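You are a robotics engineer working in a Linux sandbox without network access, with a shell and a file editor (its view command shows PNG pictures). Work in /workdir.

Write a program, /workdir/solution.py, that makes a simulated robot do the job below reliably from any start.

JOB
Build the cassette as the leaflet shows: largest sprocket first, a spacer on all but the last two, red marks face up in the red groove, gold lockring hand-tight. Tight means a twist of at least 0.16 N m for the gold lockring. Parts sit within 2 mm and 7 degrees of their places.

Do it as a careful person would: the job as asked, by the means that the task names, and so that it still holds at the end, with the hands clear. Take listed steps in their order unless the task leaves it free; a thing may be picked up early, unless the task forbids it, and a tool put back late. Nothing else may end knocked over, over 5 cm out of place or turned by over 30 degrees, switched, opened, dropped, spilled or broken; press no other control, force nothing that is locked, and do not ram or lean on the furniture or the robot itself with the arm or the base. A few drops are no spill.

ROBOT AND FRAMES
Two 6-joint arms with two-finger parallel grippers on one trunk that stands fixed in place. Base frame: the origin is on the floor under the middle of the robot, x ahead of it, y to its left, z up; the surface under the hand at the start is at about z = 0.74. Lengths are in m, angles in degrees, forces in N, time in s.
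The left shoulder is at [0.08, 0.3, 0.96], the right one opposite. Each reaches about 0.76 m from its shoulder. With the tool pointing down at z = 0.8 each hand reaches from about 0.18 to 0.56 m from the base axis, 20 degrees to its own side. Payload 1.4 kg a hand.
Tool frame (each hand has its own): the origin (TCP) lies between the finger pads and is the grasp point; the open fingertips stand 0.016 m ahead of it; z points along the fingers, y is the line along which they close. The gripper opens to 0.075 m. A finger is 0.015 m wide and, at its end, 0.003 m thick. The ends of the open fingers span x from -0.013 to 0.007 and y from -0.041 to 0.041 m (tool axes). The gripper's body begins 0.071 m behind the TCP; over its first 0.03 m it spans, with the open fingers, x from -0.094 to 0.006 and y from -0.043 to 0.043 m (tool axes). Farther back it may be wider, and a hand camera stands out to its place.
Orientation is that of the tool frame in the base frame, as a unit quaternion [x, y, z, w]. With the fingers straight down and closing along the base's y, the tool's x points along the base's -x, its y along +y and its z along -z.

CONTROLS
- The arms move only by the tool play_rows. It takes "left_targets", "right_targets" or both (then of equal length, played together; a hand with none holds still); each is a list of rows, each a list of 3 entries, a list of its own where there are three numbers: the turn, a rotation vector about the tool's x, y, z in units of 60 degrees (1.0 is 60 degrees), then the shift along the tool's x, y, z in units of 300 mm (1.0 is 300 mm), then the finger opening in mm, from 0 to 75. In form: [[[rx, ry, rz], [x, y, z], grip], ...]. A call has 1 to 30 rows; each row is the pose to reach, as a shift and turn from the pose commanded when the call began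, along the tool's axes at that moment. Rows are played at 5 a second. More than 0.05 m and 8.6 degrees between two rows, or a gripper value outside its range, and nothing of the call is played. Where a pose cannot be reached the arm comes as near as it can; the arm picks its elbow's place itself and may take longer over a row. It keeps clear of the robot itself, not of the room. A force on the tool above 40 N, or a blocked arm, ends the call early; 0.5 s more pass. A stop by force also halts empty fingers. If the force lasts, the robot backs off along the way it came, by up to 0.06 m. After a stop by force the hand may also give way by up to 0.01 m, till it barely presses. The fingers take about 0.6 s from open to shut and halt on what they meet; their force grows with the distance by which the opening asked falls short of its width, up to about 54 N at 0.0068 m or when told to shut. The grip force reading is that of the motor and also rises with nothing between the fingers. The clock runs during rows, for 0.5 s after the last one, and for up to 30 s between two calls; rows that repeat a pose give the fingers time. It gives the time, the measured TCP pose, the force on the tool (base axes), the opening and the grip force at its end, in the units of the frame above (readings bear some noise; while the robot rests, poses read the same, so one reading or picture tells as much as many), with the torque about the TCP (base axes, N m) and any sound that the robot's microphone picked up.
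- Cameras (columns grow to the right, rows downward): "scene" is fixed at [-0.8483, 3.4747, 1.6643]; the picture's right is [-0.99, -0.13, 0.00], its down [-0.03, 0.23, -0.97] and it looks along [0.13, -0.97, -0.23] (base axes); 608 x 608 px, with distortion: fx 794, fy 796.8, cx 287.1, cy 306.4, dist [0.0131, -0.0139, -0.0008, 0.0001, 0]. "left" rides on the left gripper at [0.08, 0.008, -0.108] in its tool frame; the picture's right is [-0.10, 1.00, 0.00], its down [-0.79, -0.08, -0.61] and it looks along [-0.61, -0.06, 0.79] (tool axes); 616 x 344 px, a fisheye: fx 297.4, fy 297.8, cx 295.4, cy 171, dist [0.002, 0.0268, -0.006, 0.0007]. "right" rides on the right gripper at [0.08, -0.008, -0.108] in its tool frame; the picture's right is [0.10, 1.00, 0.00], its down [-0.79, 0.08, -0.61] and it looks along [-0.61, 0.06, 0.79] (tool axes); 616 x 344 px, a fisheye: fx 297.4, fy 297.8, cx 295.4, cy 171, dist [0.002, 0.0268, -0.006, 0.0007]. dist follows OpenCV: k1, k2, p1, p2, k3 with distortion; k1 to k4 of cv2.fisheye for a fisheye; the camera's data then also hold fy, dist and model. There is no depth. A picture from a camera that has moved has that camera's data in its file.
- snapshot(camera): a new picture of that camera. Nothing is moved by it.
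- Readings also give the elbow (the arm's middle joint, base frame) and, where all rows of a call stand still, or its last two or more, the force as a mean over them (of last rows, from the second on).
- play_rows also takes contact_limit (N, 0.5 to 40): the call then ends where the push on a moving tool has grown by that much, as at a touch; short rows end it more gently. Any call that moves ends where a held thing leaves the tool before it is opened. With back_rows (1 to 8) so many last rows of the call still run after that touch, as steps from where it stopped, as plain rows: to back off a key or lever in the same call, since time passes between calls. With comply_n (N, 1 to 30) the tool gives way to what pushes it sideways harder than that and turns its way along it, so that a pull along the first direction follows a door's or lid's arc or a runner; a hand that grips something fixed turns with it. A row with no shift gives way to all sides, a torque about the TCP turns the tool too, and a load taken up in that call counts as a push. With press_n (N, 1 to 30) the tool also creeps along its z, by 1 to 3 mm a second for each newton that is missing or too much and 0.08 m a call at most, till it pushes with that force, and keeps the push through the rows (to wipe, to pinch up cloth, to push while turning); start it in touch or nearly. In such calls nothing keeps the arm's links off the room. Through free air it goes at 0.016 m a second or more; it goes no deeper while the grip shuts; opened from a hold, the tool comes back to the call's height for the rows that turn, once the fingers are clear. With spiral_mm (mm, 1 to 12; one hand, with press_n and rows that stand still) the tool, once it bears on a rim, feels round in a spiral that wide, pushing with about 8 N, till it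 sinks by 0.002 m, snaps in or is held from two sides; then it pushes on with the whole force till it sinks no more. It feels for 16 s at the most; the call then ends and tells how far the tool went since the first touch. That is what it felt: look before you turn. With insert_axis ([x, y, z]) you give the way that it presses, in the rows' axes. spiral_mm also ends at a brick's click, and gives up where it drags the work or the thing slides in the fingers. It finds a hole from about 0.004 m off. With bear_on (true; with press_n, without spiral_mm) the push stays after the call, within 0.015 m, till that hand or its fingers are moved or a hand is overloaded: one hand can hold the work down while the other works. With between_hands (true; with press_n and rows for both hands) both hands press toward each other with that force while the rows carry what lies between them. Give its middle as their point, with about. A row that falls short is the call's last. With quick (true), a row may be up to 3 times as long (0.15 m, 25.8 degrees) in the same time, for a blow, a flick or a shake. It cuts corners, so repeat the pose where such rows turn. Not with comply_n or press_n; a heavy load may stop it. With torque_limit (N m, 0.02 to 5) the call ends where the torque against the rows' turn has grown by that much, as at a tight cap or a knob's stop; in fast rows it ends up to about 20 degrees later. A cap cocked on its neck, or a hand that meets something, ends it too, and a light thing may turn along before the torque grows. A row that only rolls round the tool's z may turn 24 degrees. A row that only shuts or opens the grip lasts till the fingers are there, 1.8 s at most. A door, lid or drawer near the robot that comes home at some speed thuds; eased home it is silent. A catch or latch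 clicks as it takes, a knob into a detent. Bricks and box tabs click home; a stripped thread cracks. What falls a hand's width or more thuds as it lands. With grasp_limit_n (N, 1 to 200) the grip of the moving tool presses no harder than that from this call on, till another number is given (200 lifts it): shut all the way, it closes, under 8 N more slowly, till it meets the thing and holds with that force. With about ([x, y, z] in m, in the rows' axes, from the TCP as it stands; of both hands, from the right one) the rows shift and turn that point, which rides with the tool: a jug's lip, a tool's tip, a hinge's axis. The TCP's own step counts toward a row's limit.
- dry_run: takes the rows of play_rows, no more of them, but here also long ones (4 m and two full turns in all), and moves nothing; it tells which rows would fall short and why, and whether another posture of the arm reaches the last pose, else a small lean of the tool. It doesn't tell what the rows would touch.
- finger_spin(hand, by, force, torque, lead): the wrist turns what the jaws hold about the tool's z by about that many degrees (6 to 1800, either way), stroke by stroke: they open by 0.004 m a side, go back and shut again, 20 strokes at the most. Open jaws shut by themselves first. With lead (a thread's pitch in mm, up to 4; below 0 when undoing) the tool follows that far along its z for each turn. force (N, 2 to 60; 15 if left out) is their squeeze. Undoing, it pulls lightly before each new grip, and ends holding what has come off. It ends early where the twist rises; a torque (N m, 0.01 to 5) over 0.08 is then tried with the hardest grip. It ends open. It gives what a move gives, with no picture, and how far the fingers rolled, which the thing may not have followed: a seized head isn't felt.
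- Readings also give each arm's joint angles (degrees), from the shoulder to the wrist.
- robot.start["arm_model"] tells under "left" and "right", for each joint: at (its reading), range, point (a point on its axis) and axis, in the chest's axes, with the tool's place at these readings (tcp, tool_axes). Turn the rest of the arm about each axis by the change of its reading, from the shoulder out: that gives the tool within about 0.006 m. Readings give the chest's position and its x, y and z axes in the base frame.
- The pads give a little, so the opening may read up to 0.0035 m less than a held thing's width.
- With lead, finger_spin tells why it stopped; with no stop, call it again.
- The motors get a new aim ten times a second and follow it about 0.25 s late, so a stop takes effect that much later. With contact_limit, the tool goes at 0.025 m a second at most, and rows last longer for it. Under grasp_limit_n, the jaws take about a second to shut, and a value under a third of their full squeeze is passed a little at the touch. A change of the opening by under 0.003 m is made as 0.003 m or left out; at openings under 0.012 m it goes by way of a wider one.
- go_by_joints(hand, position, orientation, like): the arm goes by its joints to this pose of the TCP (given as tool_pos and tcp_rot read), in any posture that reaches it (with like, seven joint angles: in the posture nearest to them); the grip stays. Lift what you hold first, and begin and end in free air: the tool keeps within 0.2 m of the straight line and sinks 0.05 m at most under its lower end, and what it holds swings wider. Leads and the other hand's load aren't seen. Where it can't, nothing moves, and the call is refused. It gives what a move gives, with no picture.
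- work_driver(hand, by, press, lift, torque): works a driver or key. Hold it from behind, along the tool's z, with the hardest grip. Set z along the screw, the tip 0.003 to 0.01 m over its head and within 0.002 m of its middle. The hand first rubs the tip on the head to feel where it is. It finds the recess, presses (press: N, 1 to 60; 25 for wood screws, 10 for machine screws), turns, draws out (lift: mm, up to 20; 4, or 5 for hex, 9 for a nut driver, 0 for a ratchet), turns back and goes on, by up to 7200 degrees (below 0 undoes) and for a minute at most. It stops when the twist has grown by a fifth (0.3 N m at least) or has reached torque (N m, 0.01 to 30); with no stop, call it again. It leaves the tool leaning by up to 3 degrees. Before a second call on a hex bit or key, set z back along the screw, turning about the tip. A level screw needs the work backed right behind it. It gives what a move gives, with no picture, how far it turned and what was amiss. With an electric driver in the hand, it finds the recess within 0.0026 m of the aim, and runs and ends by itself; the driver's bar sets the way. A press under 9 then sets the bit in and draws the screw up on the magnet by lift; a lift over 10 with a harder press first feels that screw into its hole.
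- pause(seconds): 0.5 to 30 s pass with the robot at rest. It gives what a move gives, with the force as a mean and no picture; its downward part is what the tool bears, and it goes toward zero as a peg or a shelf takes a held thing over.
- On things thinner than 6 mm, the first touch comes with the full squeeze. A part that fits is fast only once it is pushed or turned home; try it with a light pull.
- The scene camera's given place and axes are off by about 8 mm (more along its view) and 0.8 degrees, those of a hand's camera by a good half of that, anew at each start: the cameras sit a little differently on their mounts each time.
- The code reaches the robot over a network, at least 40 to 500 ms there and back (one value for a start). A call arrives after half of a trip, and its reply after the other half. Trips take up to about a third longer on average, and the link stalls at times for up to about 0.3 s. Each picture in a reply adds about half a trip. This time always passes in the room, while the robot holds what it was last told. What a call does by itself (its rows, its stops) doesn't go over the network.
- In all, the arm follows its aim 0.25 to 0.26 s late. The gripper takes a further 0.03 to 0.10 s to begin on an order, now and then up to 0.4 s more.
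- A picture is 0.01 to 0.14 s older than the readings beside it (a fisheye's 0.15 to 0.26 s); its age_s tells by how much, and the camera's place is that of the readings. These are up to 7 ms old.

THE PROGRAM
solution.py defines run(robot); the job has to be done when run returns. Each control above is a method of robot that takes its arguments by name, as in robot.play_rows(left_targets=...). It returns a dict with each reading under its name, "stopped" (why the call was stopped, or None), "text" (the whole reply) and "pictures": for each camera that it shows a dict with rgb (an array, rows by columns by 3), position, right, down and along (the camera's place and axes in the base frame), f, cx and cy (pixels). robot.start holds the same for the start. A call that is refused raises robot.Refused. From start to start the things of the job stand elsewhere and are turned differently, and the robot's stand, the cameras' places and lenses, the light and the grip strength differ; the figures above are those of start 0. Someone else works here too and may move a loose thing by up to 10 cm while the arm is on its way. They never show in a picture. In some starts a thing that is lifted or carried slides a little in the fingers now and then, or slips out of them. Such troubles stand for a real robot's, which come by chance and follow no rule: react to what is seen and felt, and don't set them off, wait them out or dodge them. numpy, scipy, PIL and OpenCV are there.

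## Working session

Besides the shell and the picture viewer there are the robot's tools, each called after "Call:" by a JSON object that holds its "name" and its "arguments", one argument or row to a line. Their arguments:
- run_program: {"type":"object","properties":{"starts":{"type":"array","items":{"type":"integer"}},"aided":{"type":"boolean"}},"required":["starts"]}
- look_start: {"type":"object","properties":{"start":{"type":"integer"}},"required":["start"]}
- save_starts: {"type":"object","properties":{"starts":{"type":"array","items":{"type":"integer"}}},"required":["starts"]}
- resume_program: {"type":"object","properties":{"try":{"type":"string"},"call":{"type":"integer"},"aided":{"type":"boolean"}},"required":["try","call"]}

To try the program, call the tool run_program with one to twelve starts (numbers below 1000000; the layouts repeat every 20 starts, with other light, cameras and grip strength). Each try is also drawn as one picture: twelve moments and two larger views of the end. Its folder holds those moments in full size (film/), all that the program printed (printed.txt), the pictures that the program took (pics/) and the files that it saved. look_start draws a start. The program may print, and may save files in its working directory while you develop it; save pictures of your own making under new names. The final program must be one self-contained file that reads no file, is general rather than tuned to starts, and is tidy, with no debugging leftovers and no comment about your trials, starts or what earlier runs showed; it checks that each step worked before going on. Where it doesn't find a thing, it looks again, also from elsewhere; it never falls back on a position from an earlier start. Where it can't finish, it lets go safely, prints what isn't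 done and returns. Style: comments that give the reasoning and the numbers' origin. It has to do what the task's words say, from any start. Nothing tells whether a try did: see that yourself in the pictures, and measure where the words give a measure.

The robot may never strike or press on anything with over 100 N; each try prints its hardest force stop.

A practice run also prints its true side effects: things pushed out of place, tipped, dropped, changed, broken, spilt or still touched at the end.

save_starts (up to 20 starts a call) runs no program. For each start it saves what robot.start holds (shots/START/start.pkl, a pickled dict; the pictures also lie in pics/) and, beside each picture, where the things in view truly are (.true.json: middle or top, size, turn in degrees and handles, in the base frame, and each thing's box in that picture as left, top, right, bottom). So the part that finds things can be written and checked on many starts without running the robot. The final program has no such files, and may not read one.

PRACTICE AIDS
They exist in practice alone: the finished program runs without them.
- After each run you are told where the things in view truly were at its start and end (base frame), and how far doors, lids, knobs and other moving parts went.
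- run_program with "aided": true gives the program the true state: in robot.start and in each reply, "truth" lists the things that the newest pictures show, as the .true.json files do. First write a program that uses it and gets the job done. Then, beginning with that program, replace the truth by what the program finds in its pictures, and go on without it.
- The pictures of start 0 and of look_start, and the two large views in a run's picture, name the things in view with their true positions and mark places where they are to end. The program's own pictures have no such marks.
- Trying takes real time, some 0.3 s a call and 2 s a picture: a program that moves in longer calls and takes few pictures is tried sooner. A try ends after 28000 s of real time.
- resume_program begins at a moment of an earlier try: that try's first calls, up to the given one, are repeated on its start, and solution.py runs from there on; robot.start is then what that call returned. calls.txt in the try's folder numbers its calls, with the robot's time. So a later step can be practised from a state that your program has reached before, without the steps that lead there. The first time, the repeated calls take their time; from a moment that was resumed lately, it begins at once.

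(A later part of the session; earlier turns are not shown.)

```bash
cd /workdir && sed -n 1500,2030p dev/final.py
```

```text
        def gone(arm):
            return difference(arm.true(), starts[arm])[:3] @ way

        # Each hand's force grows till its side of the board keeps up; together they need about 14 N.
        forces, aim = {arm: 4.0 for arm in starts}, 0
        for _ in range(30):
            if min(map(gone, starts)) > abs(distance) - 4 or max(forces.values()) > 25:
                break
            for arm in starts:
                forces[arm] += np.clip((aim - gone(arm) - 2) / 4, -2, 2)
            aim = min(min(map(gone, starts)) + 16, abs(distance))
            for arm in starts:
                arm.follow([arm.pushing(moved(starts[arm], aim * way), forces[arm] * way)], speed=5)
        before, board.hub = board.hub, moved(board.hub, np.mean([gone(arm) for arm in starts]) * way)
        self.furnish()
        try:
            # The arms relax before the fingers open, or they would spring against the racks.
            for arm in starts:
                arm.slide(moved(starts[arm], difference(arm.true(), starts[arm])[:3] * (1, 1, 0)), speed=8)
            for arm in starts:
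                arm.set_grip(RACK_THICKNESS + 24)
                arm.slide(moved(arm.true(), 95 * UP), speed=12)
            for arm in starts:
                self.park(arm)
            self.refind_board(*reversed(starts))
        finally:
            self.pulled += before[0, 3] - board.hub[0, 3]


# ---------------------------------------------------------------------------
# Taking the parts from their racks and pegs
# ---------------------------------------------------------------------------

def hub_headings(bench, arm):
    """The first and the last heading, going clockwise, from which a dipping hand reaches the top of the hub."""
    top = bench.board.hub[:3, 3]
    good = [heading for heading in range(-120, 121, 5) if all(
        reach(arm, moved(rim_grip(heading, DIP, 0), top + rise * UP), 6) is not None for rise in (-10, 35))]
    if not good:
        raise Trouble(f"the {arm.side} hand can't reach the hub")
    return max(good), min(good)


def usual_grip(bench, arm, part):
    """The grip that suits this arm best at the hub."""
    if not part.rim_hold:
        return face_grip(part, arm.outward)
    # The lockring is set on from where the longest clockwise stroke begins.
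    heading = hub_headings(bench, arm)[0] - 5 if part.name == "lockring" else -30 * arm.outward
    return rim_grip(heading, DIP, *part.rim_hold)


def pick_racked(bench, part):
    """Pinch a standing sprocket from above, over its mark, and draw it out of its slot."""
    board = bench.board
    arm, mark = bench.nearer(board.marks[part.teeth]), placed(board.hub, board.marks[part.teeth])
    grip, ahead, left = usual_grip(bench, arm, part), board.hub[:3, 0], board.hub[:3, 1]

    def above(tool, rise, back=0):
        return leaned(arm, moved(tool, rise * UP - back * ahead), -left)

    arm.grip = 24
    bench.go(arm, above(board.rack_pose(mark) @ grip, 45, 85))
    picture = arm.look()
    seen = [picture.on_level(pixel, mark[2]) for pixel, _ in picture.red_spots()]
    found = min(seen, key=lambda place: norm(place - mark), default=None)
    if found is None or norm(found - mark) > 25:
        raise Trouble(f"the {part.name} isn't in its rack")
    tool = above(board.rack_pose(found) @ grip, 0)
    arm.slide(above(tool, 45), above(tool, 22), speed=15)
    arm.lower_to(tool, 1.8)
    arm.set_grip(0)
    held = arm.true()
    # The slot lets the sprocket lean by just a degree; rocking it keeps it from binding.
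    arm.slide(*[above(moved(held, 1.5 * (-1) ** k * ahead, 0.5 * (-1) ** (k // 2) * UP), 3 * k) for k in range(1, 9)], speed=4)
    if difference(arm.true(), held)[2] < 10:
        raise Trouble(f"the {part.name} sticks in its rack")
    arm.slide(above(tool, 45), speed=6)
    if not arm.holds():
        raise Trouble(f"the {part.name} isn't in the fingers")
    bench.carry(part, arm, grip, True)


def roomiest_turn(bench, arm, part, place, grip):
    """How a round part on a peg is best thought of as turned, to leave the hand with this grip most room."""
    def crowding(heading):
        postures = [reach(arm, moved(rim_grip(heading, DIP, *part.rim_hold), place + rise * UP), 6) for rise in (0, 22, 48)]
        if any(posture is None for posture in postures):
            return np.inf
        # The board and the peg are as near at any heading, so each box counts, the nearer the more.
        gaps = bench.room.from_boxes(spheres(arm, np.array(postures), opening=2 * part.radius + 14)).min(0)
        # After a mishap, chance brings up another heading.
        chance = 0.05 * part.mishaps * bench.room.random.normal()
        return np.exp(-gaps / 10).sum() + abs(heading + 20 * arm.outward) / 400 + chance

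    heading = min(range(-80, 81, 5), key=crowding)
    return pose(place, (heading - azimuth(grip[:3, 2])) * UP)


def lift_by_rim(bench, arm, part, where, grip, light=0):
    """Take a part off its peg, shutting the fingers to `light` at first."""
    wide = arm.grip
    for higher in (0, 1.2, 2.4, 3.6):
        tool = moved(where @ grip, higher * UP)
        arm.slide(arm.led(moved(tool, 15 * UP)))
        arm.lower_to(tool, 1.2)
        arm.set_grip(light)
        arm.slide(moved(arm.true(), 22 * UP), speed=3)
        if difference(arm.true(), tool)[2] > 8:
            break
        # The hand hasn't come up, so the pads reach down so far that they hold the peg's foot too.
        arm.slide(tool)
        arm.set_grip(wide)
    else:
        raise Trouble(f"the {part.name} sticks on its peg")
    arm.set_grip(part.firm)
    arm.slide(moved(tool, 50 * UP))
    if not arm.holds():
        raise Trouble(f"the {part.name} isn't in the fingers")
    bench.carry(part, arm, grip, True)


def pick_spacer(bench, part):
    arm = bench.nearer(part.peg)
    grip = usual_grip(bench, arm, part)
    arm.grip = 2 * part.radius + 13
    where = roomiest_turn(bench, arm, part, placed(bench.board.hub, part.peg), grip)
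    bench.go(arm, moved(where @ grip, 45 * UP), 15)
    # In one light the top of the white peg shows best, in another the edges of the black spacer round it.
    picture, far = arm.look(), azimuth(grip[:3, 2])
    edges = np.vstack([arc(PEG_RADIUS, far - 60, far + 60, 16, shade=1, height=0.5),
                       arc(SPACER_BORE, far + 130, far + 230, 12, shade=1),
                       arc(SPACER_RADIUS, far - 95, far + 95, 28, shade=-1),
                       arc(SPACER_RADIUS, far + 100, far + 260, 24, shade=-1, height=-part.thickness)])
    found, support = max((find(picture, outline, where, (4, 4, 1.5, 0.3, 0.3, 0.01), 16)
                          for outline in (circle(PEG_RADIUS, 0, 48, 1), edges)), key=lambda result: result[1])
    if support < 0.5 or lightness(picture, found, SPACER_MIDDLE) > 0.6 * lightness(picture, found, 10):
        raise Trouble("the spacer isn't on its peg")
    # At full squeeze the pads sink in by 2 mm and would hold the peg's foot too, which is
    # nearly as wide as the spacer. So they squeeze firmly only once they are above it.
    lift_by_rim(bench, arm, part, frame(found[:3, 3] - 0.3 * UP, UP, where[:3, 0]), grip, 38)


def see_lockring(bench, arm, part, where, grip, rise):
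    """Go above the lockring and find the level pose of its top."""
    bench.park(bench.other(arm))
    arm.grip = 2 * part.radius + 16
    bench.go(arm, moved(where @ grip, rise * UP), 12)
    # From aslant the flange's lower edge shows too, and would be taken for the upper one.
    heading = azimuth(grip[:3, 2])
    outline = np.vstack([part.outline, arc(part.radius, heading + 110, heading + 250, 16, height=-FLANGE)])
    picture = arm.look()
    found, support = find(picture, outline, where, (4, 4, 1, 0.3, 0.3, 0.01), 22)
    if support < 0.4:
        raise Trouble("the lockring isn't where it was")
    return frame(found[:3, 3], UP, where[:3, 0])


def pick_lockring(bench, part):
    arm = bench.nearer(part.peg)
    grip = usual_grip(bench, arm, part)
    top = placed(bench.board.hub, (*part.peg[:2], LOCKRING_ABOVE_PEGS - HUB_ABOVE_PEGS))
    where = roomiest_turn(bench, arm, part, top, grip)
    lift_by_rim(bench, arm, part, see_lockring(bench, arm, part, where, grip, 45), grip)


def see_smallest(bench, arm, part, grip):
    """Go above the smallest sprocket and find its pose on its peg."""
    middle = placed(bench.board.hub, bench.board.pegs[-1]) + 1.5 * UP
    bench.park(bench.other(arm))
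    arm.grip = OPEN - 5
    bench.go(arm, moved(pose(middle) @ grip, 45 * UP), 15)
    picture = arm.look()
    guesses = [pose(middle + rise * UP, turn * UP) for turn in range(0, 30, 5) for rise in (-8, 0, 8)]
    score, found = hunt(picture, part.plain, guesses, 30, (4, 4, 5, 0.5, 0.5, 5))
    found = with_mark(picture, part, found) if score > 0.45 else None
    if found is None:
        raise Trouble(f"the {part.name} isn't on its peg")
    return frame(found[:3, 3], UP, found[:3, 0])


def turn_smallest(bench):
    """The smallest sprocket lies flat, and its mark has to point toward the groove's side before a
    dipping hand can bring it to the hub. An upright hand turns it on its peg, while the hub is still bare."""
    part, board = sprocket(SMALLEST), bench.board
    arm = bench.nearer(board.pegs[-1])
    middle = azimuth(placed(board.hub, board.pegs[-1]) - arm.points[0])
    for _ in range(4):
        where = see_smallest(bench, arm, part, hand_pose((0, 0, 15), middle, 90, 0))
        turn = wrapped(azimuth(board.hub[:3, 0]) - azimuth(where[:3, 0]))
        if abs(turn) < 20:
            return
        # Each pad takes two teeth; its middle is 3 mm off the tool's axis.
        heading = middle - turn / 2
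        heading += wrapped(azimuth(where[:3, 0]) + 15 - heading, 30)
        tool = hand_pose(where[:3, 3] + (TIP_Z - 8) * UP - 3 * level(heading), heading, 90, 0)
        arm.slide(moved(tool, 45 * UP, turn / 4 * UP), moved(tool, 30 * UP), speed=20)
        arm.slide(arm.led(moved(tool, 15 * UP)))
        arm.lower_to(tool, 1.2)
        arm.set_grip(0)
        arm.try_slide(*[moved(tool, -3 * UP, share * turn * UP, where[:3, 3]) for share in np.arange(1, 13) / 12], speed=25)
        arm.set_grip(OPEN - 5)
        arm.slide(moved(arm.true(), 50 * UP))
    raise Trouble(f"the {part.name} doesn't turn on its peg")


def pick_smallest(bench, part):
    arm = bench.nearer(part.peg)
    grip = usual_grip(bench, arm, part)
    lift_by_rim(bench, arm, part, see_smallest(bench, arm, part, grip), grip)


# ---------------------------------------------------------------------------
# Putting a part on the hub
# ---------------------------------------------------------------------------
# A bore goes over the splines only within half a millimetre, finer than these arms
# can be placed. But they are soft, so a commanded path lets the part find its own way.
# Each step: height of the underside above the hub, ahead, aside (mm), tilt, turn (degrees).

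# Tilted and 3 mm short, the bore's near edge drops beside the hub; pushed ahead it
# hooks on there and is centred, then the part is laid level and rocked into the grooves.
HOOKING = [(3, -3, 0, 6, 0), (-8, -3, 0, 6, 0), (-10, 3, 0, 5, 0), (-12, 2, 0, 0, 0),
           (-14, 1, 2, -2, 4), (-14, 1, -2, -2, -4), (-14, -2.5, 0, 0, 0)]
# The lockring's collar goes inside the hub; resting on the rim, it is led round in a circle.
STIRRING = ([(3, 0, 0, 0, 0), (-8, 0, 0, 0, 0)] + [(-8, *(3.5 * level(angle)), 0) for angle in range(0, 361, 45)]
            + [(-8, 0, 0, 0, 0), (-8, -10, 0, 0, 0)])


def over_hub(bench, part, rise, ahead=0, aside=0, tilt=0, turn=0, grip=None):
    """The tool's pose that puts the part's underside so high above the hub; `ahead`
    counts away from the hand, and `tilt` lowers the side that is next to the hand."""
    hub, grip = bench.board.hub, part.grip if grip is None else grip
    forward = level(azimuth((hub @ grip)[:3, 2]))
    left = np.cross(UP, forward)
    return moved(hub @ pose((0, 0, part.thickness)) @ grip,
                 rise * UP + ahead * forward + aside * left, turn * UP - tilt * left, hub[:3, 3])


def above_hub(bench, part):
    """Where the middle of a held part's underside is, in the hub's frame, going by the arm's readings."""
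    return placed(inverse(bench.board.hub) @ part.in_hand(), (0, 0, -part.thickness))


def in_reach(arm, tool):
    """Near its shoulder an arm can't hold the hand level; there the hand may dip a little more."""
    return leaned(arm, tool, np.cross(UP, level(azimuth(tool[:3, 2]))))


def serves(bench, arm, part, grip):
    """Whether the arm can bring the part onto the hub with this grip."""
    return (norm(difference(grip, usual_grip(bench, arm, part))[3:]) < 12
            or all(reach(arm, over_hub(bench, part, rise, grip=grip), 3) is not None for rise in (25, -8)))


def watch(bench, part):
    """Bring the part beside the hub and the free hand's camera over it; returns the hub's pose as that camera sees it."""
    arm, board = part.arm, bench.board
    eye = bench.other(arm)
    eye.grip = 0
    bench.park(eye)
    bench.go(arm, in_reach(arm, moved(over_hub(bench, part, 25), (-15, (part.radius + 65) * arm.outward, 0))), 12, 25)
    # In case the robot has halted the hands as too near each other, the watching one stands farther off after a mishap.
    margin = MARGIN + 8 * min(part.mishaps, 3)
    for _ in range(3):
        steps = [(2, 0, 0, 0), (25, 0, 0, 0), (bench.top, 0, 0, 0), (-8, 3, 0, 6), (-8, 0, 0, -6)]
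        postures = np.array([reach(arm, in_reach(arm, over_hub(bench, part, *step)), 2) for step in steps] + [arm.joints])
        busy = spheres(arm, postures, part.spheres())
        posture = watching_posture(bench.room, eye, board.hub[:3, 3], spheres(arm, postures[0]), busy, margin=margin)
        bench.room.travel(eye, posture, 18)
        hub = board.see_hub(eye.look())
        if hub is not None:
            return hub
        bench.refind_board(eye)
    raise Trouble("the hub wasn't seen")


def see_held(bench, part, hub, loose=False):
    """The held part's pose in the hub's frame, or None if the free hand's camera doesn't show it."""
    arm = part.arm
    expected, picture = hub @ inverse(bench.board.hub) @ part.in_hand(), bench.other(arm).look()
    tool, spread = expected @ part.grip, (3, 3, 1.5, 2, 2, 4 if part.teeth else 0.01)

    def search(guess, pixels):
        outline = part.outline[~hidden(picture, placed(guess, part.outline[:, :3]), tool, arm.opening)]
        found, support = find(picture, outline, guess, spread, pixels)
        # The teeth alone also fit with the sprocket turned by a tooth.
        mark = picture.project(placed(found, (-19.3, 0, 0)))[None, None]
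        return support - 0.2 * (part.teeth > 0 and picture.sample(mark, picture.redness()).item() < 0.15), found

    results = [search(expected, 14)]
    if results[0][0] < 0.65 and loose:
        # It may have slid, or swung about the pads.
        widest = 0 if not part.teeth else 24 if part.rim_hold else 100
        swung = [moved(expected, turn=turn * UP, about=placed(tool, (0, 0, TIP_Z / 2))) for turn in range(-widest, widest + 1, 2)]
        starts = sorted((matched(picture, part.outline, guess, 20 + int(part.radius / 3)) for guess in swung), key=lambda start: -start[0])
        results += [search(start, 3) for _, start in starts[:16]]
    support, found = max(results, key=lambda result: result[0])
    # Half of the black spacer is lost against the black hub.
    return inverse(hub) @ found if support > (0.45 if part.teeth else 0.28) else None


def enter(bench, part, hub, path, entered):
    """Get the held part started on the hub. Returns how the hand trails its command in free air."""
    arm, planned = part.arm, part.grip
    bench.room.travel(arm, reach(arm, in_reach(arm, over_hub(bench, part, 25)), 2), 12, 25)
    for turn in (0, 0, -2.5, 2.5, -4, 4):
        arm.slide(arm.led(in_reach(arm, over_hub(bench, part, 7))), speed=5)
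        seen, lag = see_held(bench, part, hub, True), arm.lag()
        if seen is None:
            raise Trouble(f"the {part.name} isn't seen in the fingers")
        # What the camera shows corrects both the grip and what is left of the arm's errors.
        bench.carry(part, arm, inverse(bench.board.hub @ seen) @ arm.true(), True)
        if norm(difference(part.grip, planned)[3:]) > 18:
            part.ready = serves(bench, arm, part, part.grip)
            raise Trouble(f"the {part.name} has swung in the fingers")
        steps = np.multiply(path, (1, 1, 1, 1, part.teeth > 0)) + (0, 0, 0, 0, turn)
        arm.try_slide(*[arm.led(in_reach(arm, over_hub(bench, part, *step)), lag) for step in steps], speed=2.5)
        if not arm.holds():
            raise Trouble(f"the {part.name} has left the fingers")
        seen = see_held(bench, part, hub)
        # A hand that only rests on the hub sinks by 4 mm at most.
        if above_hub(bench, part)[2] < -7 or seen is not None and entered(seen):
            return lag
        arm.slide(*[arm.led(in_reach(arm, over_hub(bench, part, rise)), lag) for rise in (5, 20)], speed=5)
        if above_hub(bench, part)[2] < 7:
            return lag                  # it doesn't come away, so it has caught after all
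    bench.carry(part, arm, planned, True)
    raise Trouble(f"the {part.name} doesn't go onto the hub")


def seated(bench, part, picture, hub):
    """Whether the picture shows the part on top of the stack."""
    seat = hub @ pose((0, 0, bench.top + part.thickness))
    if part.name == "lockring":
        return golden(picture, hub @ pose((0, 0, 8)))
    if not part.teeth:
        # All round its seat a spacer is at most half as light as the steel just outside it. Steel in the
        # hub's shade, which also shows along a quarter of the seat under a cocked spacer, is over 0.7.
        darkest = np.min([along_ring(picture, seat, SPACER_MIDDLE + offset) for offset in (-1, 0, 1)], 0)
        ratio = np.percentile(darkest, 85) / lightness(picture, seat, SPACER_RADIUS + 1.8)
        return ratio < 0.62
    points = placed(seat, part.plain[:, :3])
    covered = np.any([hidden(picture, points, arm.true(), arm.opening) for arm in bench.arms.values() if arm is not picture.arm], 0)
    found, support = find(picture, part.plain[~covered], seat, (1, 1, 8, 3, 3, 3), 6)
    return support > 0.46 and difference(found, seat)[2] < 9 and norm(difference(found, seat)[:2]) < 3


def put_on(bench, part):
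    """Slide a sprocket or a spacer down the hub, and see that it lies on the stack."""
    def entered(seen):
        # On a high stack the hand can't sink far enough to tell, so the picture has to.
        return bench.top > -11 and norm(seen[:2, 3]) < 2 and seen[2, 3] < part.thickness - 2.3

    arm, hub = part.arm, watch(bench, part)
    lag = enter(bench, part, hub, HOOKING, entered)
    # The fingertips reach up to 3 mm below the part, and the soft arm may aim 2 mm too low. Near
    # the shoulder the wrist can't hold the hand level all the way down; the part drops the rest.
    lowest = bench.top + (-2 if bench.top == -BODY_LENGTH else -1 if part.teeth == SMALLEST else 1)
    rise = next((rise for rise in np.arange(lowest, 0, 2) if reach(arm, arm.led(over_hub(bench, part, rise), lag), 2) is not None), None)
    down = arm.true() if rise is None else over_hub(bench, part, rise)
    if rise is not None:
        arm.try_slide(arm.led(down, lag), speed=3)
    back = -level(azimuth(down[:3, 2]))
    dip = np.cross(back, UP)
    bench.carry(part)
    if part.rim_hold:
        arm.set_grip(2 * part.radius + 10)
        away = [moved(down, 15 * back + 12 * UP), moved(down, 80 * back + (20 - lowest) * UP)]
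    else:
        # The lower finger is drawn out from under the sprocket, sloping down so as not to lift it.
        arm.set_grip(7)
        away = [leaned(arm, moved(down, 26 * back, 6 * dip, placed(down, (0, 0, TIP_Z))), dip)]
        away.append(leaned(arm, moved(away[0], 45 * back + 20 * UP, 10 * dip), dip))
    arm.slide(away[0], speed=4)
    arm.slide(away[1], speed=10)
    if not seated(bench, part, bench.other(arm).look(), hub):
        raise Trouble(f"the {part.name} isn't seen on the stack")


class Wrench:
    """A dipping hand that turns the lockring clockwise, stroke by stroke, swinging round the hub's axis."""

    def __init__(self, bench, part):
        self.bench, self.part, self.arm = bench, part, bench.nearer(part.peg)
        self.wide = 2 * part.radius + 15
        self.start = None               # the tool's pose at the flange of a ring that isn't screwed in yet
        self.axis = self.heading = self.sweep = None
        self.top = None                 # the tool's pose with the fingertips on the ring's top face
        self.turned = 0

    def take_stand(self, axis, start):
        self.axis, self.start, self.heading = axis, start, azimuth(start[:3, 2])
        self.top = moved(start, (self.part.rim_hold[0] + self.part.rim_hold[1] - self.turned / 360 * THREAD_PITCH) * UP)
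        self.sweep = self.heading - hub_headings(self.bench, self.arm)[1]

    def set_on(self, bench, part):
        """Set the held ring into the hub's thread and give it a first stroke."""
        self.arm = arm = part.arm
        lag = enter(bench, part, watch(bench, part), STIRRING, lambda seen: norm(seen[:2, 3]) < 1.7)
        arm.slide(arm.led(over_hub(bench, part, -7), lag), speed=4)
        bench.park(bench.other(arm))
        self.take_stand(bench.board.hub[:3, 3], over_hub(bench, part, -1))
        self.stroke(self.start)
        # Aiming 18 mm higher is a pull of about 4 N, well under the weight of the hub.
        turned = arm.true()
        arm.slide(moved(turned, 18 * UP), speed=5)
        if difference(arm.true(), turned)[2] > 7:
            raise Trouble("the lockring hasn't caught the thread")
        arm.slide(turned)
        bench.carry(part)
        self.swing_back()

    def round_hub(self, tool, first, last):
        return [moved(tool, turn=-angle * UP, about=self.axis) for angle in np.linspace(first, last, 10)]

    def stroke(self, tool):
        """One stroke, bearing down lightly. Tells whether the ring ran freely."""
        arm, before = self.arm, self.arm.true()
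        free = arm.try_slide(*self.round_hub(moved(tool, -5 * UP), 0, self.sweep), speed=30, torque_limit=STROKE_TORQUE)
        angle = difference(before, arm.true())[5]
        self.turned += angle
        self.top = moved(self.top, -angle / 360 * THREAD_PITCH * UP)
        return free

    def swing_back(self):
        self.arm.set_grip(self.wide)
        above = moved(self.start, 12 * UP)
        self.arm.slide(*self.round_hub(above, self.heading - azimuth(self.arm.true()[:3, 2]), -3), above, speed=40)

    def feel_top(self):
        """Let the half-shut fingertips come to rest on the ring's top face."""
        arm = self.arm
        arm.set_grip(28)
        arm.slide(arm.led(moved(self.top, -9 * UP)), speed=3)
        self.top = moved(self.top, difference(arm.true(), self.top)[2] * UP)
        arm.slide(moved(self.start, 12 * UP))
        arm.set_grip(self.wide)

    def regrip(self):
        """Take the flange, with the fingertips just clear of the sprocket under it. Returns the tool's pose."""
        arm = self.arm
        for _ in range(5):
            tool = moved(self.top, (1.3 - FLANGE) * UP)
            arm.slide(arm.led(moved(tool, 8 * UP)))
            arm.lower_to(tool, 1.8)
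            arm.set_grip(0)
            excess = arm.opening - 2 * LOCKRING_RADIUS
            if -6 < excess < 1:
                return tool
            # Too wide, the fingers have met the sprocket; too narrow, they have passed over the flange.
            self.top = moved(self.top, (1.0 if excess > 0 else -0.7) * UP)
            self.swing_back()
        raise Trouble("the lockring's flange isn't in the fingers")

    def twist(self):
        """Twist further by small steps; tells whether the ring held the full torque."""
        arm = self.arm
        for _ in range(10):
            arm.slide(moved(arm.true(arm.command), turn=-2.5 * UP, about=self.axis), rest=3)
            if arm.torque[2] > TIGHTENING_TORQUE:
                return arm.holds()
        return False

    def tighten(self):
        bench, part = self.bench, self.part
        if self.start is None or norm(difference(self.start, self.arm.true())) > 40:
            # The hand isn't at the ring, so it has to find it first.
            grip = usual_grip(bench, self.arm, part)
            top = see_lockring(bench, self.arm, part, bench.board.hub @ pose((FLANGE + 3) * UP), grip, 25)
            self.take_stand(top[:3, 3], moved(top @ grip, 3 * UP))
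        self.feel_top()
        for _ in range(30):
            free = self.stroke(self.regrip())
            self.swing_back()
            if not free:
                self.feel_top()
                self.regrip()
                tight = self.twist()
                self.swing_back()
                if tight:
                    self.arm.slide(moved(self.arm.true(), 30 * UP))
                    # It runs about five turns down to the sprocket.
                    if self.turned < 3 * 360:
                        raise Trouble("the lockring jams before it is down")
                    return
        raise Trouble("the lockring doesn't get tight")


# ---------------------------------------------------------------------------
# When a part has slipped: find it, pick it up, and pass it from hand to hand
# ---------------------------------------------------------------------------

def sighted(bench, picture, part, outline, face, span, tilt, count=90):
    """Score and pose of a part's face that lies about as given, turned by half a tooth at most."""
    random, pitch = bench.room.random, 360 / max(part.teeth, 1)
    guesses = [face @ pose(random.normal(size=3) * (0, 0, 4), random.normal(size=3) * (tilt, tilt, 0))
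               @ pose(turn=random.uniform(-0.5, 0.5) * pitch * (part.teeth > 0) * UP) for _ in range(count)]
    score, found = hunt(picture, outline, guesses, span, (5, 5, 8, 5, 5, 5 if part.teeth else 0.01))
    if part.teeth:
        # Real teeth don't fit half a tooth farther on; other edges do.
        score -= max(0, matched(picture, outline, found @ pose(turn=pitch / 2 * UP), 0)[0])
    if part.name == "lockring" and not golden(picture, found):
        score = 0
    return score, found


def levelled(part, face):
    """A picture tells a smooth ring's tilt only to about 10 degrees; within that, it lies flat."""
    return frame(face[:3, 3], UP, face[:3, 0]) if not part.teeth and face[2, 2] > np.cos(np.radians(11)) else face


def spot(bench, picture, part):
    """Score and pose of the likeliest place on the board for a lost part."""
    board, floor, eye, corners = bench.board, bench.floor(), picture.camera[:3, 3], ((-225, -350), (135, 350))
    if part.name == "lockring":
        patches = [picture.on_level(rim, floor[2, 3] + 8) for rim in picture.rims(picture.goldness() > 0.4, 40)]
        rings = [pose(patch.mean(0)) for patch in patches if 14 < norm(patch - patch.mean(0), axis=1).mean() < 25]
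        return float(len(rings) > 0), min(rings, key=lambda ring: norm(ring[:3, 3] - eye), default=None)
    if part.teeth:
        guesses = jagged_rings(picture, pitch_radius(part.teeth), floor, *corners)
    else:
        guesses = smooth_rings(picture, part.plain, floor @ pose(part.thickness / 2 * UP), *corners)
    # What lies in line with a thing of the same look, or with the stack, is that thing.
    sights, fresh = lookalikes(bench, part) - eye, []

    def new(guess):
        return norm(np.cross(sights, unit(guess[:3, 3] - eye)), axis=1).min() > 12

    for guess in filter(new, guesses):
        if len(fresh) < 8 and all(norm(difference(guess, other) * (1, 1, 0, 0.6, 0.6, 0)) > 15 for other in fresh):
            fresh.append(guess)
```

```bash
cd /workdir && sed -n 2030,2560p dev/final.py
```

```text
            fresh.append(guess)
    results = [sighted(bench, picture, part, part.plain, guess, 8, 3) for guess in fresh]
    return max((result for result in results if new(result[1])), key=lambda result: result[0], default=(0, None))


def lookalikes(bench, part):
    board = bench.board
    if not part.teeth:
        return placed(board.hub, board.pegs + [board.lockring, (0, 0, bench.top)])
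    racked = [board.marks[teeth] - MARK_RADIUS * UP for teeth in bench.racked if teeth != part.teeth]
    return placed(board.hub, racked + [board.pegs[-1]] * (part.teeth != SMALLEST) + [(0, 0, bench.top)])


def examine(bench, part, face):
    """A part's pose from a close look at one of its faces; None if it isn't there."""
    if part.name == "lockring":
        # Its two faces look alike from straight above. From aslant, the collar shows on the underside.
        picture = bench.scan(face[:3, 3], 150, unit(UP + 0.6 * unit(bench.nearer(placed(inverse(bench.board.hub), face[:3, 3])).points[0] - face[:3, 3])))
        (score, face), turn = max(((sighted(bench, picture, part, outline, face, 20, 18, 400), turn) for outline, turn
                                   in ((part.plain, np.eye(4)), (part.under, part.flip))), key=lambda entry: entry[0][0])
        return levelled(part, face) @ turn if score > 0.45 else None
    picture = bench.scan(face[:3, 3], max(160, 3.6 * part.radius), unit(UP + face[:3, 2]))
    score, face = sighted(bench, picture, part, part.plain, face, 16, 3, 200)
    if not part.teeth:
        # Neither the white foot of an empty peg nor a spacer on its own peg is the lost one.
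        on_peg = any(norm((placed(bench.board.hub, peg) - face[:3, 3])[:2]) < 25 for peg in bench.spacers + [part.peg])
        if on_peg or lightness(picture, face, SPACER_MIDDLE) > 1.1 * lightness(picture, face, SPACER_RADIUS + 5):
            return None
    return right_way_up(picture, part, face) if score > 0.5 else None


def right_way_up(picture, part, face):
    """A sprocket's or a spacer's pose from that of the face which the picture shows."""
    if not part.teeth:
        return levelled(part, face)
    marked = with_mark(picture, part, face)
    part.marked = marked is not None
    return marked if part.marked else by_bore(picture, part, face) @ part.flip


def locate(bench, part, near):
    """The pose of a part that lies or leans on the board, searching outward from a place; None if it isn't there."""
    places = placed(bench.floor(), [(x, y, 0) for x in (-140, 20) for y in (-250, -90, 90, 250)])
    for place in sorted(places, key=lambda place: norm((place - near)[:2])):
        score, face = spot(bench, bench.scan(place, 270), part)
        where = examine(bench, part, face) if score > 0.3 else None
        if where is not None:
            return where
    return None


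def look_at_hub(bench, part):
    """Tells whether a part that was lost at the hub has dropped into its place, and if it lies
    across the top of the hub instead, its pose."""
    picture = bench.scan(bench.board.hub[:3, 3], 165)
    hub = bench.board.see_hub(picture)
    if hub is not None and seated(bench, part, picture, hub):
        return True, None
    return False, across_hub(bench, picture, part, bench.board.hub if hub is None else hub)


def across_hub(bench, picture, part, hub):
    """The pose of a part that is caught on the top of the hub; None if the picture shows none."""
    # It hangs down, by up to 45 degrees, on the side to which it has slid.
    guesses = [hub @ pose((part.thickness - tilt / 4) * UP + tilt / 4 * level(side), tilt * level(side + 90))
               for side in range(0, 360, 45) for tilt in (8, 22, 36)]
    results = [sighted(bench, picture, part, part.plain, guess, 35, 5, 25) for guess in guesses]
    for score, face in sorted(results, key=lambda result: -result[0]):
        local = inverse(hub) @ face
        # The dark top of the hub is nearly as wide as a spacer, but no ring of that size is dark all round.
        dark = part.name != "spacer" or (np.percentile(along_ring(picture, face, SPACER_MIDDLE), 85)
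                                         < 0.65 * lightness(picture, hub, SPACER_RADIUS + 3))
        if score > 0.5 and local[2, 3] > -9 and local[:2, 2] @ local[:2, 3] > -1 and dark:
            return right_way_up(picture, part, face)
    return None


def leeway(bench, arm, where, hold, others, load=None):
    """The least room, in mm, that the arm has on its way into a hold, and -99 if it can't reach."""
    postures = []
    for step in hold.steps[::-1]:
        postures.append(reach(arm, where @ step, 2.5))
        if postures[-1] is None:
            return -99
    own = spheres(arm, np.array(postures), load, hold.opening)
    return min(bench.room.from_boxes(own, hold.lands).min(), apart(own, others, BERTH).min(), 2 * arm.from_stops(postures))


def between(one, opening, hold):
    """The room that a hand at the pose `one` leaves another hand on its way into a hold of the same part."""
    first, second = hand_spheres(opening), hand_spheres(hold.opening)
    steps = np.array([placed(step, second[:, :3]) for step in hold.steps])
    return apart((steps, second[:, 3]), (placed(one, first[:, :3]), first[:, 3]), BERTH, len(HAND)).min()


def ready_after(bench, arm, part, hold):
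    """Whether the arm can bring the part onto the hub with this hold."""
    return hold.final and (not part.teeth or abs(azimuth(hold.grip[:3, 2])) < 65 and serves(bench, arm, part, hold.grip))


def final_holds(bench, arm, part):
    """The holds that serve this arm at the hub, the likest to its usual grip first."""
    usual = usual_grip(bench, arm, part)
    good = [hold for hold in holds(part) if ready_after(bench, arm, part, hold)]
    return sorted(good, key=lambda hold: norm(difference(hold.grip, usual)[3:]))


def approach(bench, arm, part, where, hold, span):
    """Go to the first step of a hold and see from there how the part truly lies."""
    arm.grip = hold.opening
    bench.go(arm, where @ hold.steps[0], 12)
    picture, outline = arm.look(), part.plain if hold.face[2, 2] > 0 else part.under
    score, face = sighted(bench, picture, part, outline, where @ hold.face, span, 3, 150)
    if score < 0.3:
        raise Trouble(f"the {part.name} isn't where it was thought to be")
    marked = with_mark(picture, part, face) if part.teeth else None
    if marked is not None:
        part.marked = True
        return marked
    if not part.marked and hold.face[2, 2] > 0:
        return face @ part.flip         # the mark was looked for on the wrong face
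    return face @ hold.face


def take(arm, part, where, hold, lying):
    """Go on into the hold and shut the fingers. Returns the grip."""
    *way, tool = [where @ step for step in hold.steps[1:]]
    back = unit(way[-1][:3, 3] - tool[:3, 3])
    arm.slide(*map(arm.led, way), speed=12)
    if lying and hold.lands:
        # A thin part is only caught if the fingertips bear on the board; where it stands clear, they go deeper.
        arm.land(tool, back)
        tool = moved(tool, min(difference(arm.true(), tool)[:3] @ back, 0) * back)
    else:
        arm.lower_to(tool, 2, back)
    arm.set_grip(hold.shut)
    if not arm.holds() or arm.opening > hold.width + 5:
        raise Trouble(f"the {part.name} isn't in the fingers")
    grip = inverse(where) @ tool
    if hold.lands and not part.rim_hold:
        # The outer finger may have passed over the rim, into a window.
        grip = moved(grip, unit(grip[:3, 1] * (grip[:3, 1] @ grip[:3, 3])) * (arm.opening - hold.width) / 2)
    return grip


def note_hold(bench, arm, part, hold, grip):
    if hold.final and not part.teeth:
        # A round part has no direction of its own, and a spacer has no top.
        grip = hold.face @ grip
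        grip = pose(turn=(azimuth(usual_grip(bench, arm, part)[:3, 2]) - azimuth(grip[:3, 2])) * UP) @ grip
    bench.carry(part, arm, grip, part.marked and ready_after(bench, arm, part, hold))


def best_hold(bench, part, where):
    """The arm and the hold for a lying part that have most room and leave the shortest way to a grip for the hub."""
    options = []
    for arm in bench.arms.values():
        other = bench.other(arm)
        others, finals = spheres(other, other.joints), final_holds(bench, other, part)[:4]
        for hold in holds(part, True):
            tool, normal = where @ hold.grip, (where @ hold.face)[:3, 2]
            if normal[2] < 0 or tool[2, 2] > 0.1 or tool[:3, 2] @ unit(tool[:3, 3] - arm.points[0]) < 0:
                continue
            room = leeway(bench, arm, where, hold, others)
            if room < 1 or reach(arm, moved(tool, 30 * UP), 2) is None:
                continue
            if ready_after(bench, arm, part, hold):
                prospect = 20
            elif part.name == "spacer":
                prospect = 0
            else:
                prospect = max((min(between(hold.grip, hold.opening, final), 10) - 3 * rank for rank, final in enumerate(finals)), default=0)
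            # With a finger in the bore, the grip is the surer the more upright the hand stands.
            slant = (hold.lands and hold.width < part.radius) * (1 + normal @ tool[:3, 2])
            # Chance keeps a hold that has failed from being chosen again and again.
            options.append((2 * min(room, 12) + max(prospect, -25) - 60 * slant + bench.room.random.normal() * 3, room, arm, hold))
    if not options:
        raise Trouble(f"the {part.name} lies where no hand can take it")
    _, room, arm, hold = max(options, key=lambda option: option[0])
    return arm, hold


def pick_up(bench, part, where):
    for arm in bench.arms.values():
        bench.park(arm)
    arm, hold = best_hold(bench, part, where)
    found = approach(bench, arm, part, where, hold, 20)
    if norm(difference(found, where)[3:]) > 25:
        raise Trouble(f"the {part.name} lies otherwise than it seemed")
    face = levelled(part, found @ hold.face)
    excess = face[2, 3] - bench.floor()[2, 3] - part.thickness
    if part.name == "spacer" and face[2, 2] > 0.999 and excess < 12:
        # The height of the board is known better than a picture tells the distance of so small a ring.
        sight = face[:3, 3] - (arm.true() @ arm.mount)[:3, 3]
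        face = moved(face, -sight * excess / sight[2])
    grip = take(arm, part, face @ hold.face, hold, True)
    held = arm.true()
    arm.slide(moved(held, 35 * UP), speed=3)
    if not arm.holds() or difference(arm.true(), held)[2] < 15:
        raise Trouble(f"the {part.name} doesn't come up with the fingers")
    note_hold(bench, arm, part, hold, grip)


def meeting(bench, part, choice):
    """A posture for the arm that holds the part, and the hold, of those given, that the other hand can take there.
    The meeting is in front of the hub and low over the board, so that a part that slips stays on it."""
    holder, taker, random = part.arm, bench.other(part.arm), bench.room.random
    best, found = (-np.inf, None, None), 0
    for _ in range(6000 if choice else 0):
        hold = choice[random.integers(len(choice))]
        where = bench.board.hub @ pose(random.uniform((-160, -130, -60), (-50, 130, 50)), Rotation.random(random_state=random).as_rotvec(degrees=True))
        tools = where @ part.grip, where @ hold.grip
        if any(tool[2, 2] > 0.1 or tool[:3, 2] @ unit(tool[:3, 3] - arm.points[0]) < 0.35 for arm, tool in zip((holder, taker), tools)):
            continue
        posture = reach(holder, tools[0], 5)
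        if posture is None:
            continue
        own = spheres(holder, posture, opening=holder.opening + RELEASE)
        room = leeway(bench, taker, where, hold, own)
        if room < 2 or reach(holder, tools[0] @ pose(-45 * UP), 2) is None:
            continue
        room = min(room, bench.room.gaps(holder, posture)[0] - 10, 2 * holder.from_stops(posture))
        # The part's weight should not twist it between either pair of pads.
        twist = sum(abs(np.cross(where[:3, 3] - tool[:3, 3], UP) @ tool[:3, 1]) for tool in tools)
        if room >= 2:
            best, found = max(best, (min(room, 16) - twist / 8 - where[2, 3] / 30, posture, hold), key=lambda entry: entry[0]), found + 1
        if found == 12:
            break
    return best[1:]


def hand_over(bench, part):
    """Let the other hand take the part: in a hold for the hub if the holder leaves room for one, else in one that
    makes that room. If its look shows that the plan was wrong, the part stays where it is, better known."""
    holder, taker = part.arm, bench.other(part.arm)
    bench.park(taker)

    def room_for(hold):
        # Till the mark has been seen, the look has to show the face that should bear it.
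        return between(part.grip, holder.opening + RELEASE, hold) if part.marked or hold.face[2, 2] > 0 else -99

    finals = [hold for hold in final_holds(bench, taker, part) if room_for(hold) > 2]
    posture, hold = meeting(bench, part, finals[:1])
    if hold is None:
        posture, hold = meeting(bench, part, finals[1:6])
    if hold is None:
        aims = final_holds(bench, holder, part)[:4]
        others = [hold for hold in holds(part) if (hold.width > part.radius or not hold.lands) and room_for(hold) > 2]
        others.sort(key=lambda hold: -min(room_for(hold), max(between(hold.grip, hold.opening, aim) for aim in aims)))
        posture, hold = meeting(bench, part, others[:10])
    if hold is None:
        raise Trouble(f"the hands find no way to pass the {part.name}")
    bench.room.travel(holder, posture, 15, 30)
    expected = part.in_hand()
    where = approach(bench, taker, part, expected, hold, 35)
    bench.carry(part, holder, inverse(where) @ holder.true(), False)
    if norm(difference(where, expected)[3:]) > 25 or leeway(bench, taker, where, hold, spheres(holder, holder.joints)) < -3:
        return
    grip = take(taker, part, where, hold, False)
    holder.set_grip(min(holder.opening + RELEASE, OPEN))
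    note_hold(bench, taker, part, hold, grip)
    holder.slide(holder.true() @ pose(-45 * UP), speed=6)
    if not taker.holds():
        raise Trouble(f"the {part.name} fell between the hands")
    bench.park(holder)


def set_down(bench, part):
    """Lay the held part on a free spot of the board and let go."""
    arm, other, floor, random = part.arm, bench.other(part.arm), bench.floor(), bench.room.random
    bench.park(other)
    rim = placed(inverse(part.grip), np.vstack([part.radius * level(np.arange(0, 360, 20)), [-part.thickness * UP]]))
    options = []
    for _ in range(1500):
        tool = hand_pose(placed(floor, random.uniform((-150, -250, 0), (0, 250, 0))), *random.uniform((-90, 35, -110), (90, 90, 110)))
        tool = moved(tool, (floor[2, 3] + 2 - placed(tool, np.vstack([rim, PAD_CORNER]))[:, 2].min()) * UP)
        hold = Hold([moved(tool, 45 * UP), tool], tool, None, arm.opening + RELEASE, None, None, False, True)
        room = leeway(bench, arm, np.eye(4), hold, spheres(other, other.joints), part.spheres())
        # The flatter it is laid, the less it topples.
        options.append((min(room, 15) + 20 * abs((tool @ inverse(part.grip))[2, 2]) - 50 * (room < 1), tool))
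    tool = max(options, key=lambda option: option[0])[1]
    bench.go(arm, moved(tool, 45 * UP), 12)
    arm.try_slide(arm.led(tool), speed=4)
    bench.carry(part)
    arm.set_grip(min(arm.opening + RELEASE, OPEN))
    arm.slide(arm.true() @ pose(-45 * UP), speed=6)
    bench.park(arm)


# ---------------------------------------------------------------------------
# The job
# ---------------------------------------------------------------------------

# With the hub no farther off than this, an upright hand reaches all racks.
WORKING_X = 502
ATTEMPTS = 12


def withdraw(bench):
    """After a mishap, bring both hands into free air. A part stays in the fingers unless the hub holds on to it."""
    def on_hub():
        return norm(above_hub(bench, part)[:2]) < 25 and above_hub(bench, part)[2] < 8

    part = bench.carried
    if part is not None and part.arm.holds() and on_hub():
        with suppress(Trouble):
            arm, height = part.arm, above_hub(bench, part)[2]
            arm.slide(*[in_reach(arm, moved(arm.true(), (rise - height) * UP)) for rise in (10, 28)], speed=4)
    if part is not None and (not part.arm.holds() or on_hub()):
        bench.carry(part)
    for arm in bench.arms.values():
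        if part is not None and arm is part.arm:
            continue
        with suppress(Trouble):
            if arm.holds():
                arm.set_grip(min(arm.opening + RELEASE, OPEN))
            if bench.room.gaps(arm, arm.joints)[:2].min() < 15:
                arm.try_slide(leaned(arm, arm.true() @ pose(-45 * UP), np.cross(UP, arm.true()[:3, 2])), speed=6)
        with suppress(Trouble):
            bench.park(arm)


def persist(bench, step, attempts=3):
    """Do a step that carries nothing. After a mishap, withdraw, look for the board anew, and try again."""
    for attempt in range(attempts):
        try:
            if attempt:
                bench.refind_board(*bench.arms.values())
            return step()
        except Trouble as trouble:
            withdraw(bench)
            if attempt == attempts - 1:
                raise
            print(f"Trying again: {trouble}.")


def find_again(bench, part):
    """Look for a part that isn't in a hand after a mishap, and pick it up if it lies about.
    Tells whether it has dropped into its place on the hub."""
    near, where = part.lost_at, None
    if near is None:
        # It was never lifted, so the whole board may have been moved. Its own place is tried twice to each search.
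        bench.refind_board(*bench.arms.values())
        if part.mishaps % 2:
            return False
        near = placed(bench.board.hub, bench.board.marks.get(part.teeth, part.peg))
    elif norm((near - bench.board.hub[:3, 3])[:2]) < 60:
        in_place, where = look_at_hub(bench, part)
        if in_place:
            return True
    where = locate(bench, part, near) if where is None else where
    if where is not None:
        bench.racked.discard(part.teeth)
        bench.furnish()
        part.lost_at = where[:3, 3]
        pick_up(bench, part, where)
    return False


def add(bench, part, pick, mount):
    """Get a part onto the hub: `pick` takes it from its place and `mount` puts it on."""
    picked = 0                      # the count of mishaps when it was last picked up
    for _ in range(ATTEMPTS):
        try:
            if part.arm is not None and part.mishaps >= picked + 4:
                set_down(bench, part)   # this grip doesn't lead anywhere
            if part.arm is None:
                picked = part.mishaps
                if (part.mishaps or part.lost_at is not None) and find_again(bench, part):
                    break
            if part.arm is None:
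                pick(bench, part)
                bench.racked.discard(part.teeth)
                bench.furnish()
            if part.name == "spacer" and not part.ready:
                # It is too slight for two hands; from a free spot it can be taken in a better way.
                set_down(bench, part)
                continue
            for _ in range(4):
                if not part.ready:
                    hand_over(bench, part)
            if not part.ready:
                raise Trouble(f"no grip on the {part.name} serves at the hub")
            mount(bench, part)
            break
        except Trouble as trouble:
            print(f"Trying again: {trouble}.")
            part.mishaps += 1
            withdraw(bench)
    else:
        raise Trouble(f"the {part.name} couldn't be put on")
    bench.top += part.thickness
    bench.furnish()


def add_spacer(bench, teeth):
    """Add the spacer for a sprocket, from its side of the board while there is one. The farthest come last:
    they lie beside the stack, and a hand has room for them only when it can come over the emptied racks."""
    part, side = spacer(), bench.board.marks[teeth][1]
    bench.spacers.sort(key=lambda peg: (peg[1] * side > 0, -peg[0]))
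    part.peg = bench.spacers.pop()
    add(bench, part, pick_spacer, put_on)


def add_smallest(bench):
    part = sprocket(SMALLEST)
    part.peg = bench.board.pegs[-1]
    add(bench, part, pick_smallest, put_on)


def add_lockring(bench):
    part = lockring()
    part.peg = bench.board.lockring
    wrench = Wrench(bench, part)
    add(bench, part, pick_lockring, wrench.set_on)
    persist(bench, wrench.tighten)


def prepare(bench):
    """Find the work, draw the board within reach, and turn the smallest sprocket."""
    def draw_near():
        for _ in range(3):
            if bench.board.hub[0, 3] > WORKING_X + 12:
                bench.shift_board(WORKING_X - bench.board.hub[0, 3])

    bench.survey()
    persist(bench, draw_near)
    # If it doesn't turn on its peg, it can still be turned by passing it from hand to hand.
    with suppress(Trouble):
        persist(bench, lambda: turn_smallest(bench), 2)


def tidy_up(bench):
    """Lay down what is still held, and push the board back to where it stood."""
    if bench.carried is not None:
        set_down(bench, bench.carried)
    for _ in range(3):
        if abs(bench.pulled) > 25:
            bench.shift_board(bench.pulled - 8)


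def run(robot):
    bench = Bench(robot)
    steps = [("preparing", partial(prepare, bench))]
    for teeth in RACKED:
        steps.append((f"the {teeth}-tooth sprocket", partial(add, bench, sprocket(teeth), pick_racked, put_on)))
        if teeth != RACKED[-1]:
            steps.append(("its spacer", partial(add_spacer, bench, teeth)))
    steps += [("the smallest sprocket", partial(add_smallest, bench)), ("the lockring", partial(add_lockring, bench))]
    for number, (_, step) in enumerate(steps):
        try:
            step()
        except Trouble as trouble:
            print(f"Stopped: {trouble}. Not done: {', '.join(name for name, _ in steps[number:])}.")
            break
    else:
        print("The cassette is built and its lockring is tight.")
    try:
        persist(bench, partial(tidy_up, bench))
    except Trouble as trouble:
        print(f"Not tidied up: {trouble}.")
    withdraw(bench)
```

```bash
cd /workdir && grep -n -E "Trying|TROUBLE|trouble" runs/033_start112/log.txt | cut -c1-200 | head; grep -c . runs/033_start112/log.txt; grep -n -E "Trying|TROUBLE|trouble" runs/033_start111/log.txt | cut -c1-200 | head -20
```

```text
186:[348] TROUBLE the left hand was stopped on its way: stopped in row 11 (right hand): the held thing left the tool; the commanded pose is now the measured one None
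192:[357] TROUBLE the spacer isn't seen in the fingers None
208:[384] TROUBLE the right hand came down on something None
217:[401] TROUBLE the spacer isn't in the fingers None
226:[419] TROUBLE the spacer isn't in the fingers None
236:[438] TROUBLE the spacer isn't in the fingers None
254:[475] TROUBLE the spacer isn't in the fingers None
399
97:[233] TROUBLE the 24-tooth sprocket isn't in the fingers None
101:[245] TROUBLE the 24-tooth sprocket isn't in its rack None
123:[278] TROUBLE the 24-tooth sprocket isn't where it was thought to be None
129:[283] TROUBLE the 24-tooth sprocket isn't where it was thought to be None
134:[286] TROUBLE the right hand can't reach [ 459. -159.  955.] None
140:[289] TROUBLE the 24-tooth sprocket isn't where it was thought to be None
168:[340] TROUBLE the 24-tooth sprocket isn't seen on the stack None
203:[397] TROUBLE the 21-tooth sprocket isn't seen on the stack None
267:[504] TROUBLE the 16-tooth sprocket isn't seen on the stack None
362:[720] TROUBLE the lockring's flange isn't in the fingers
```

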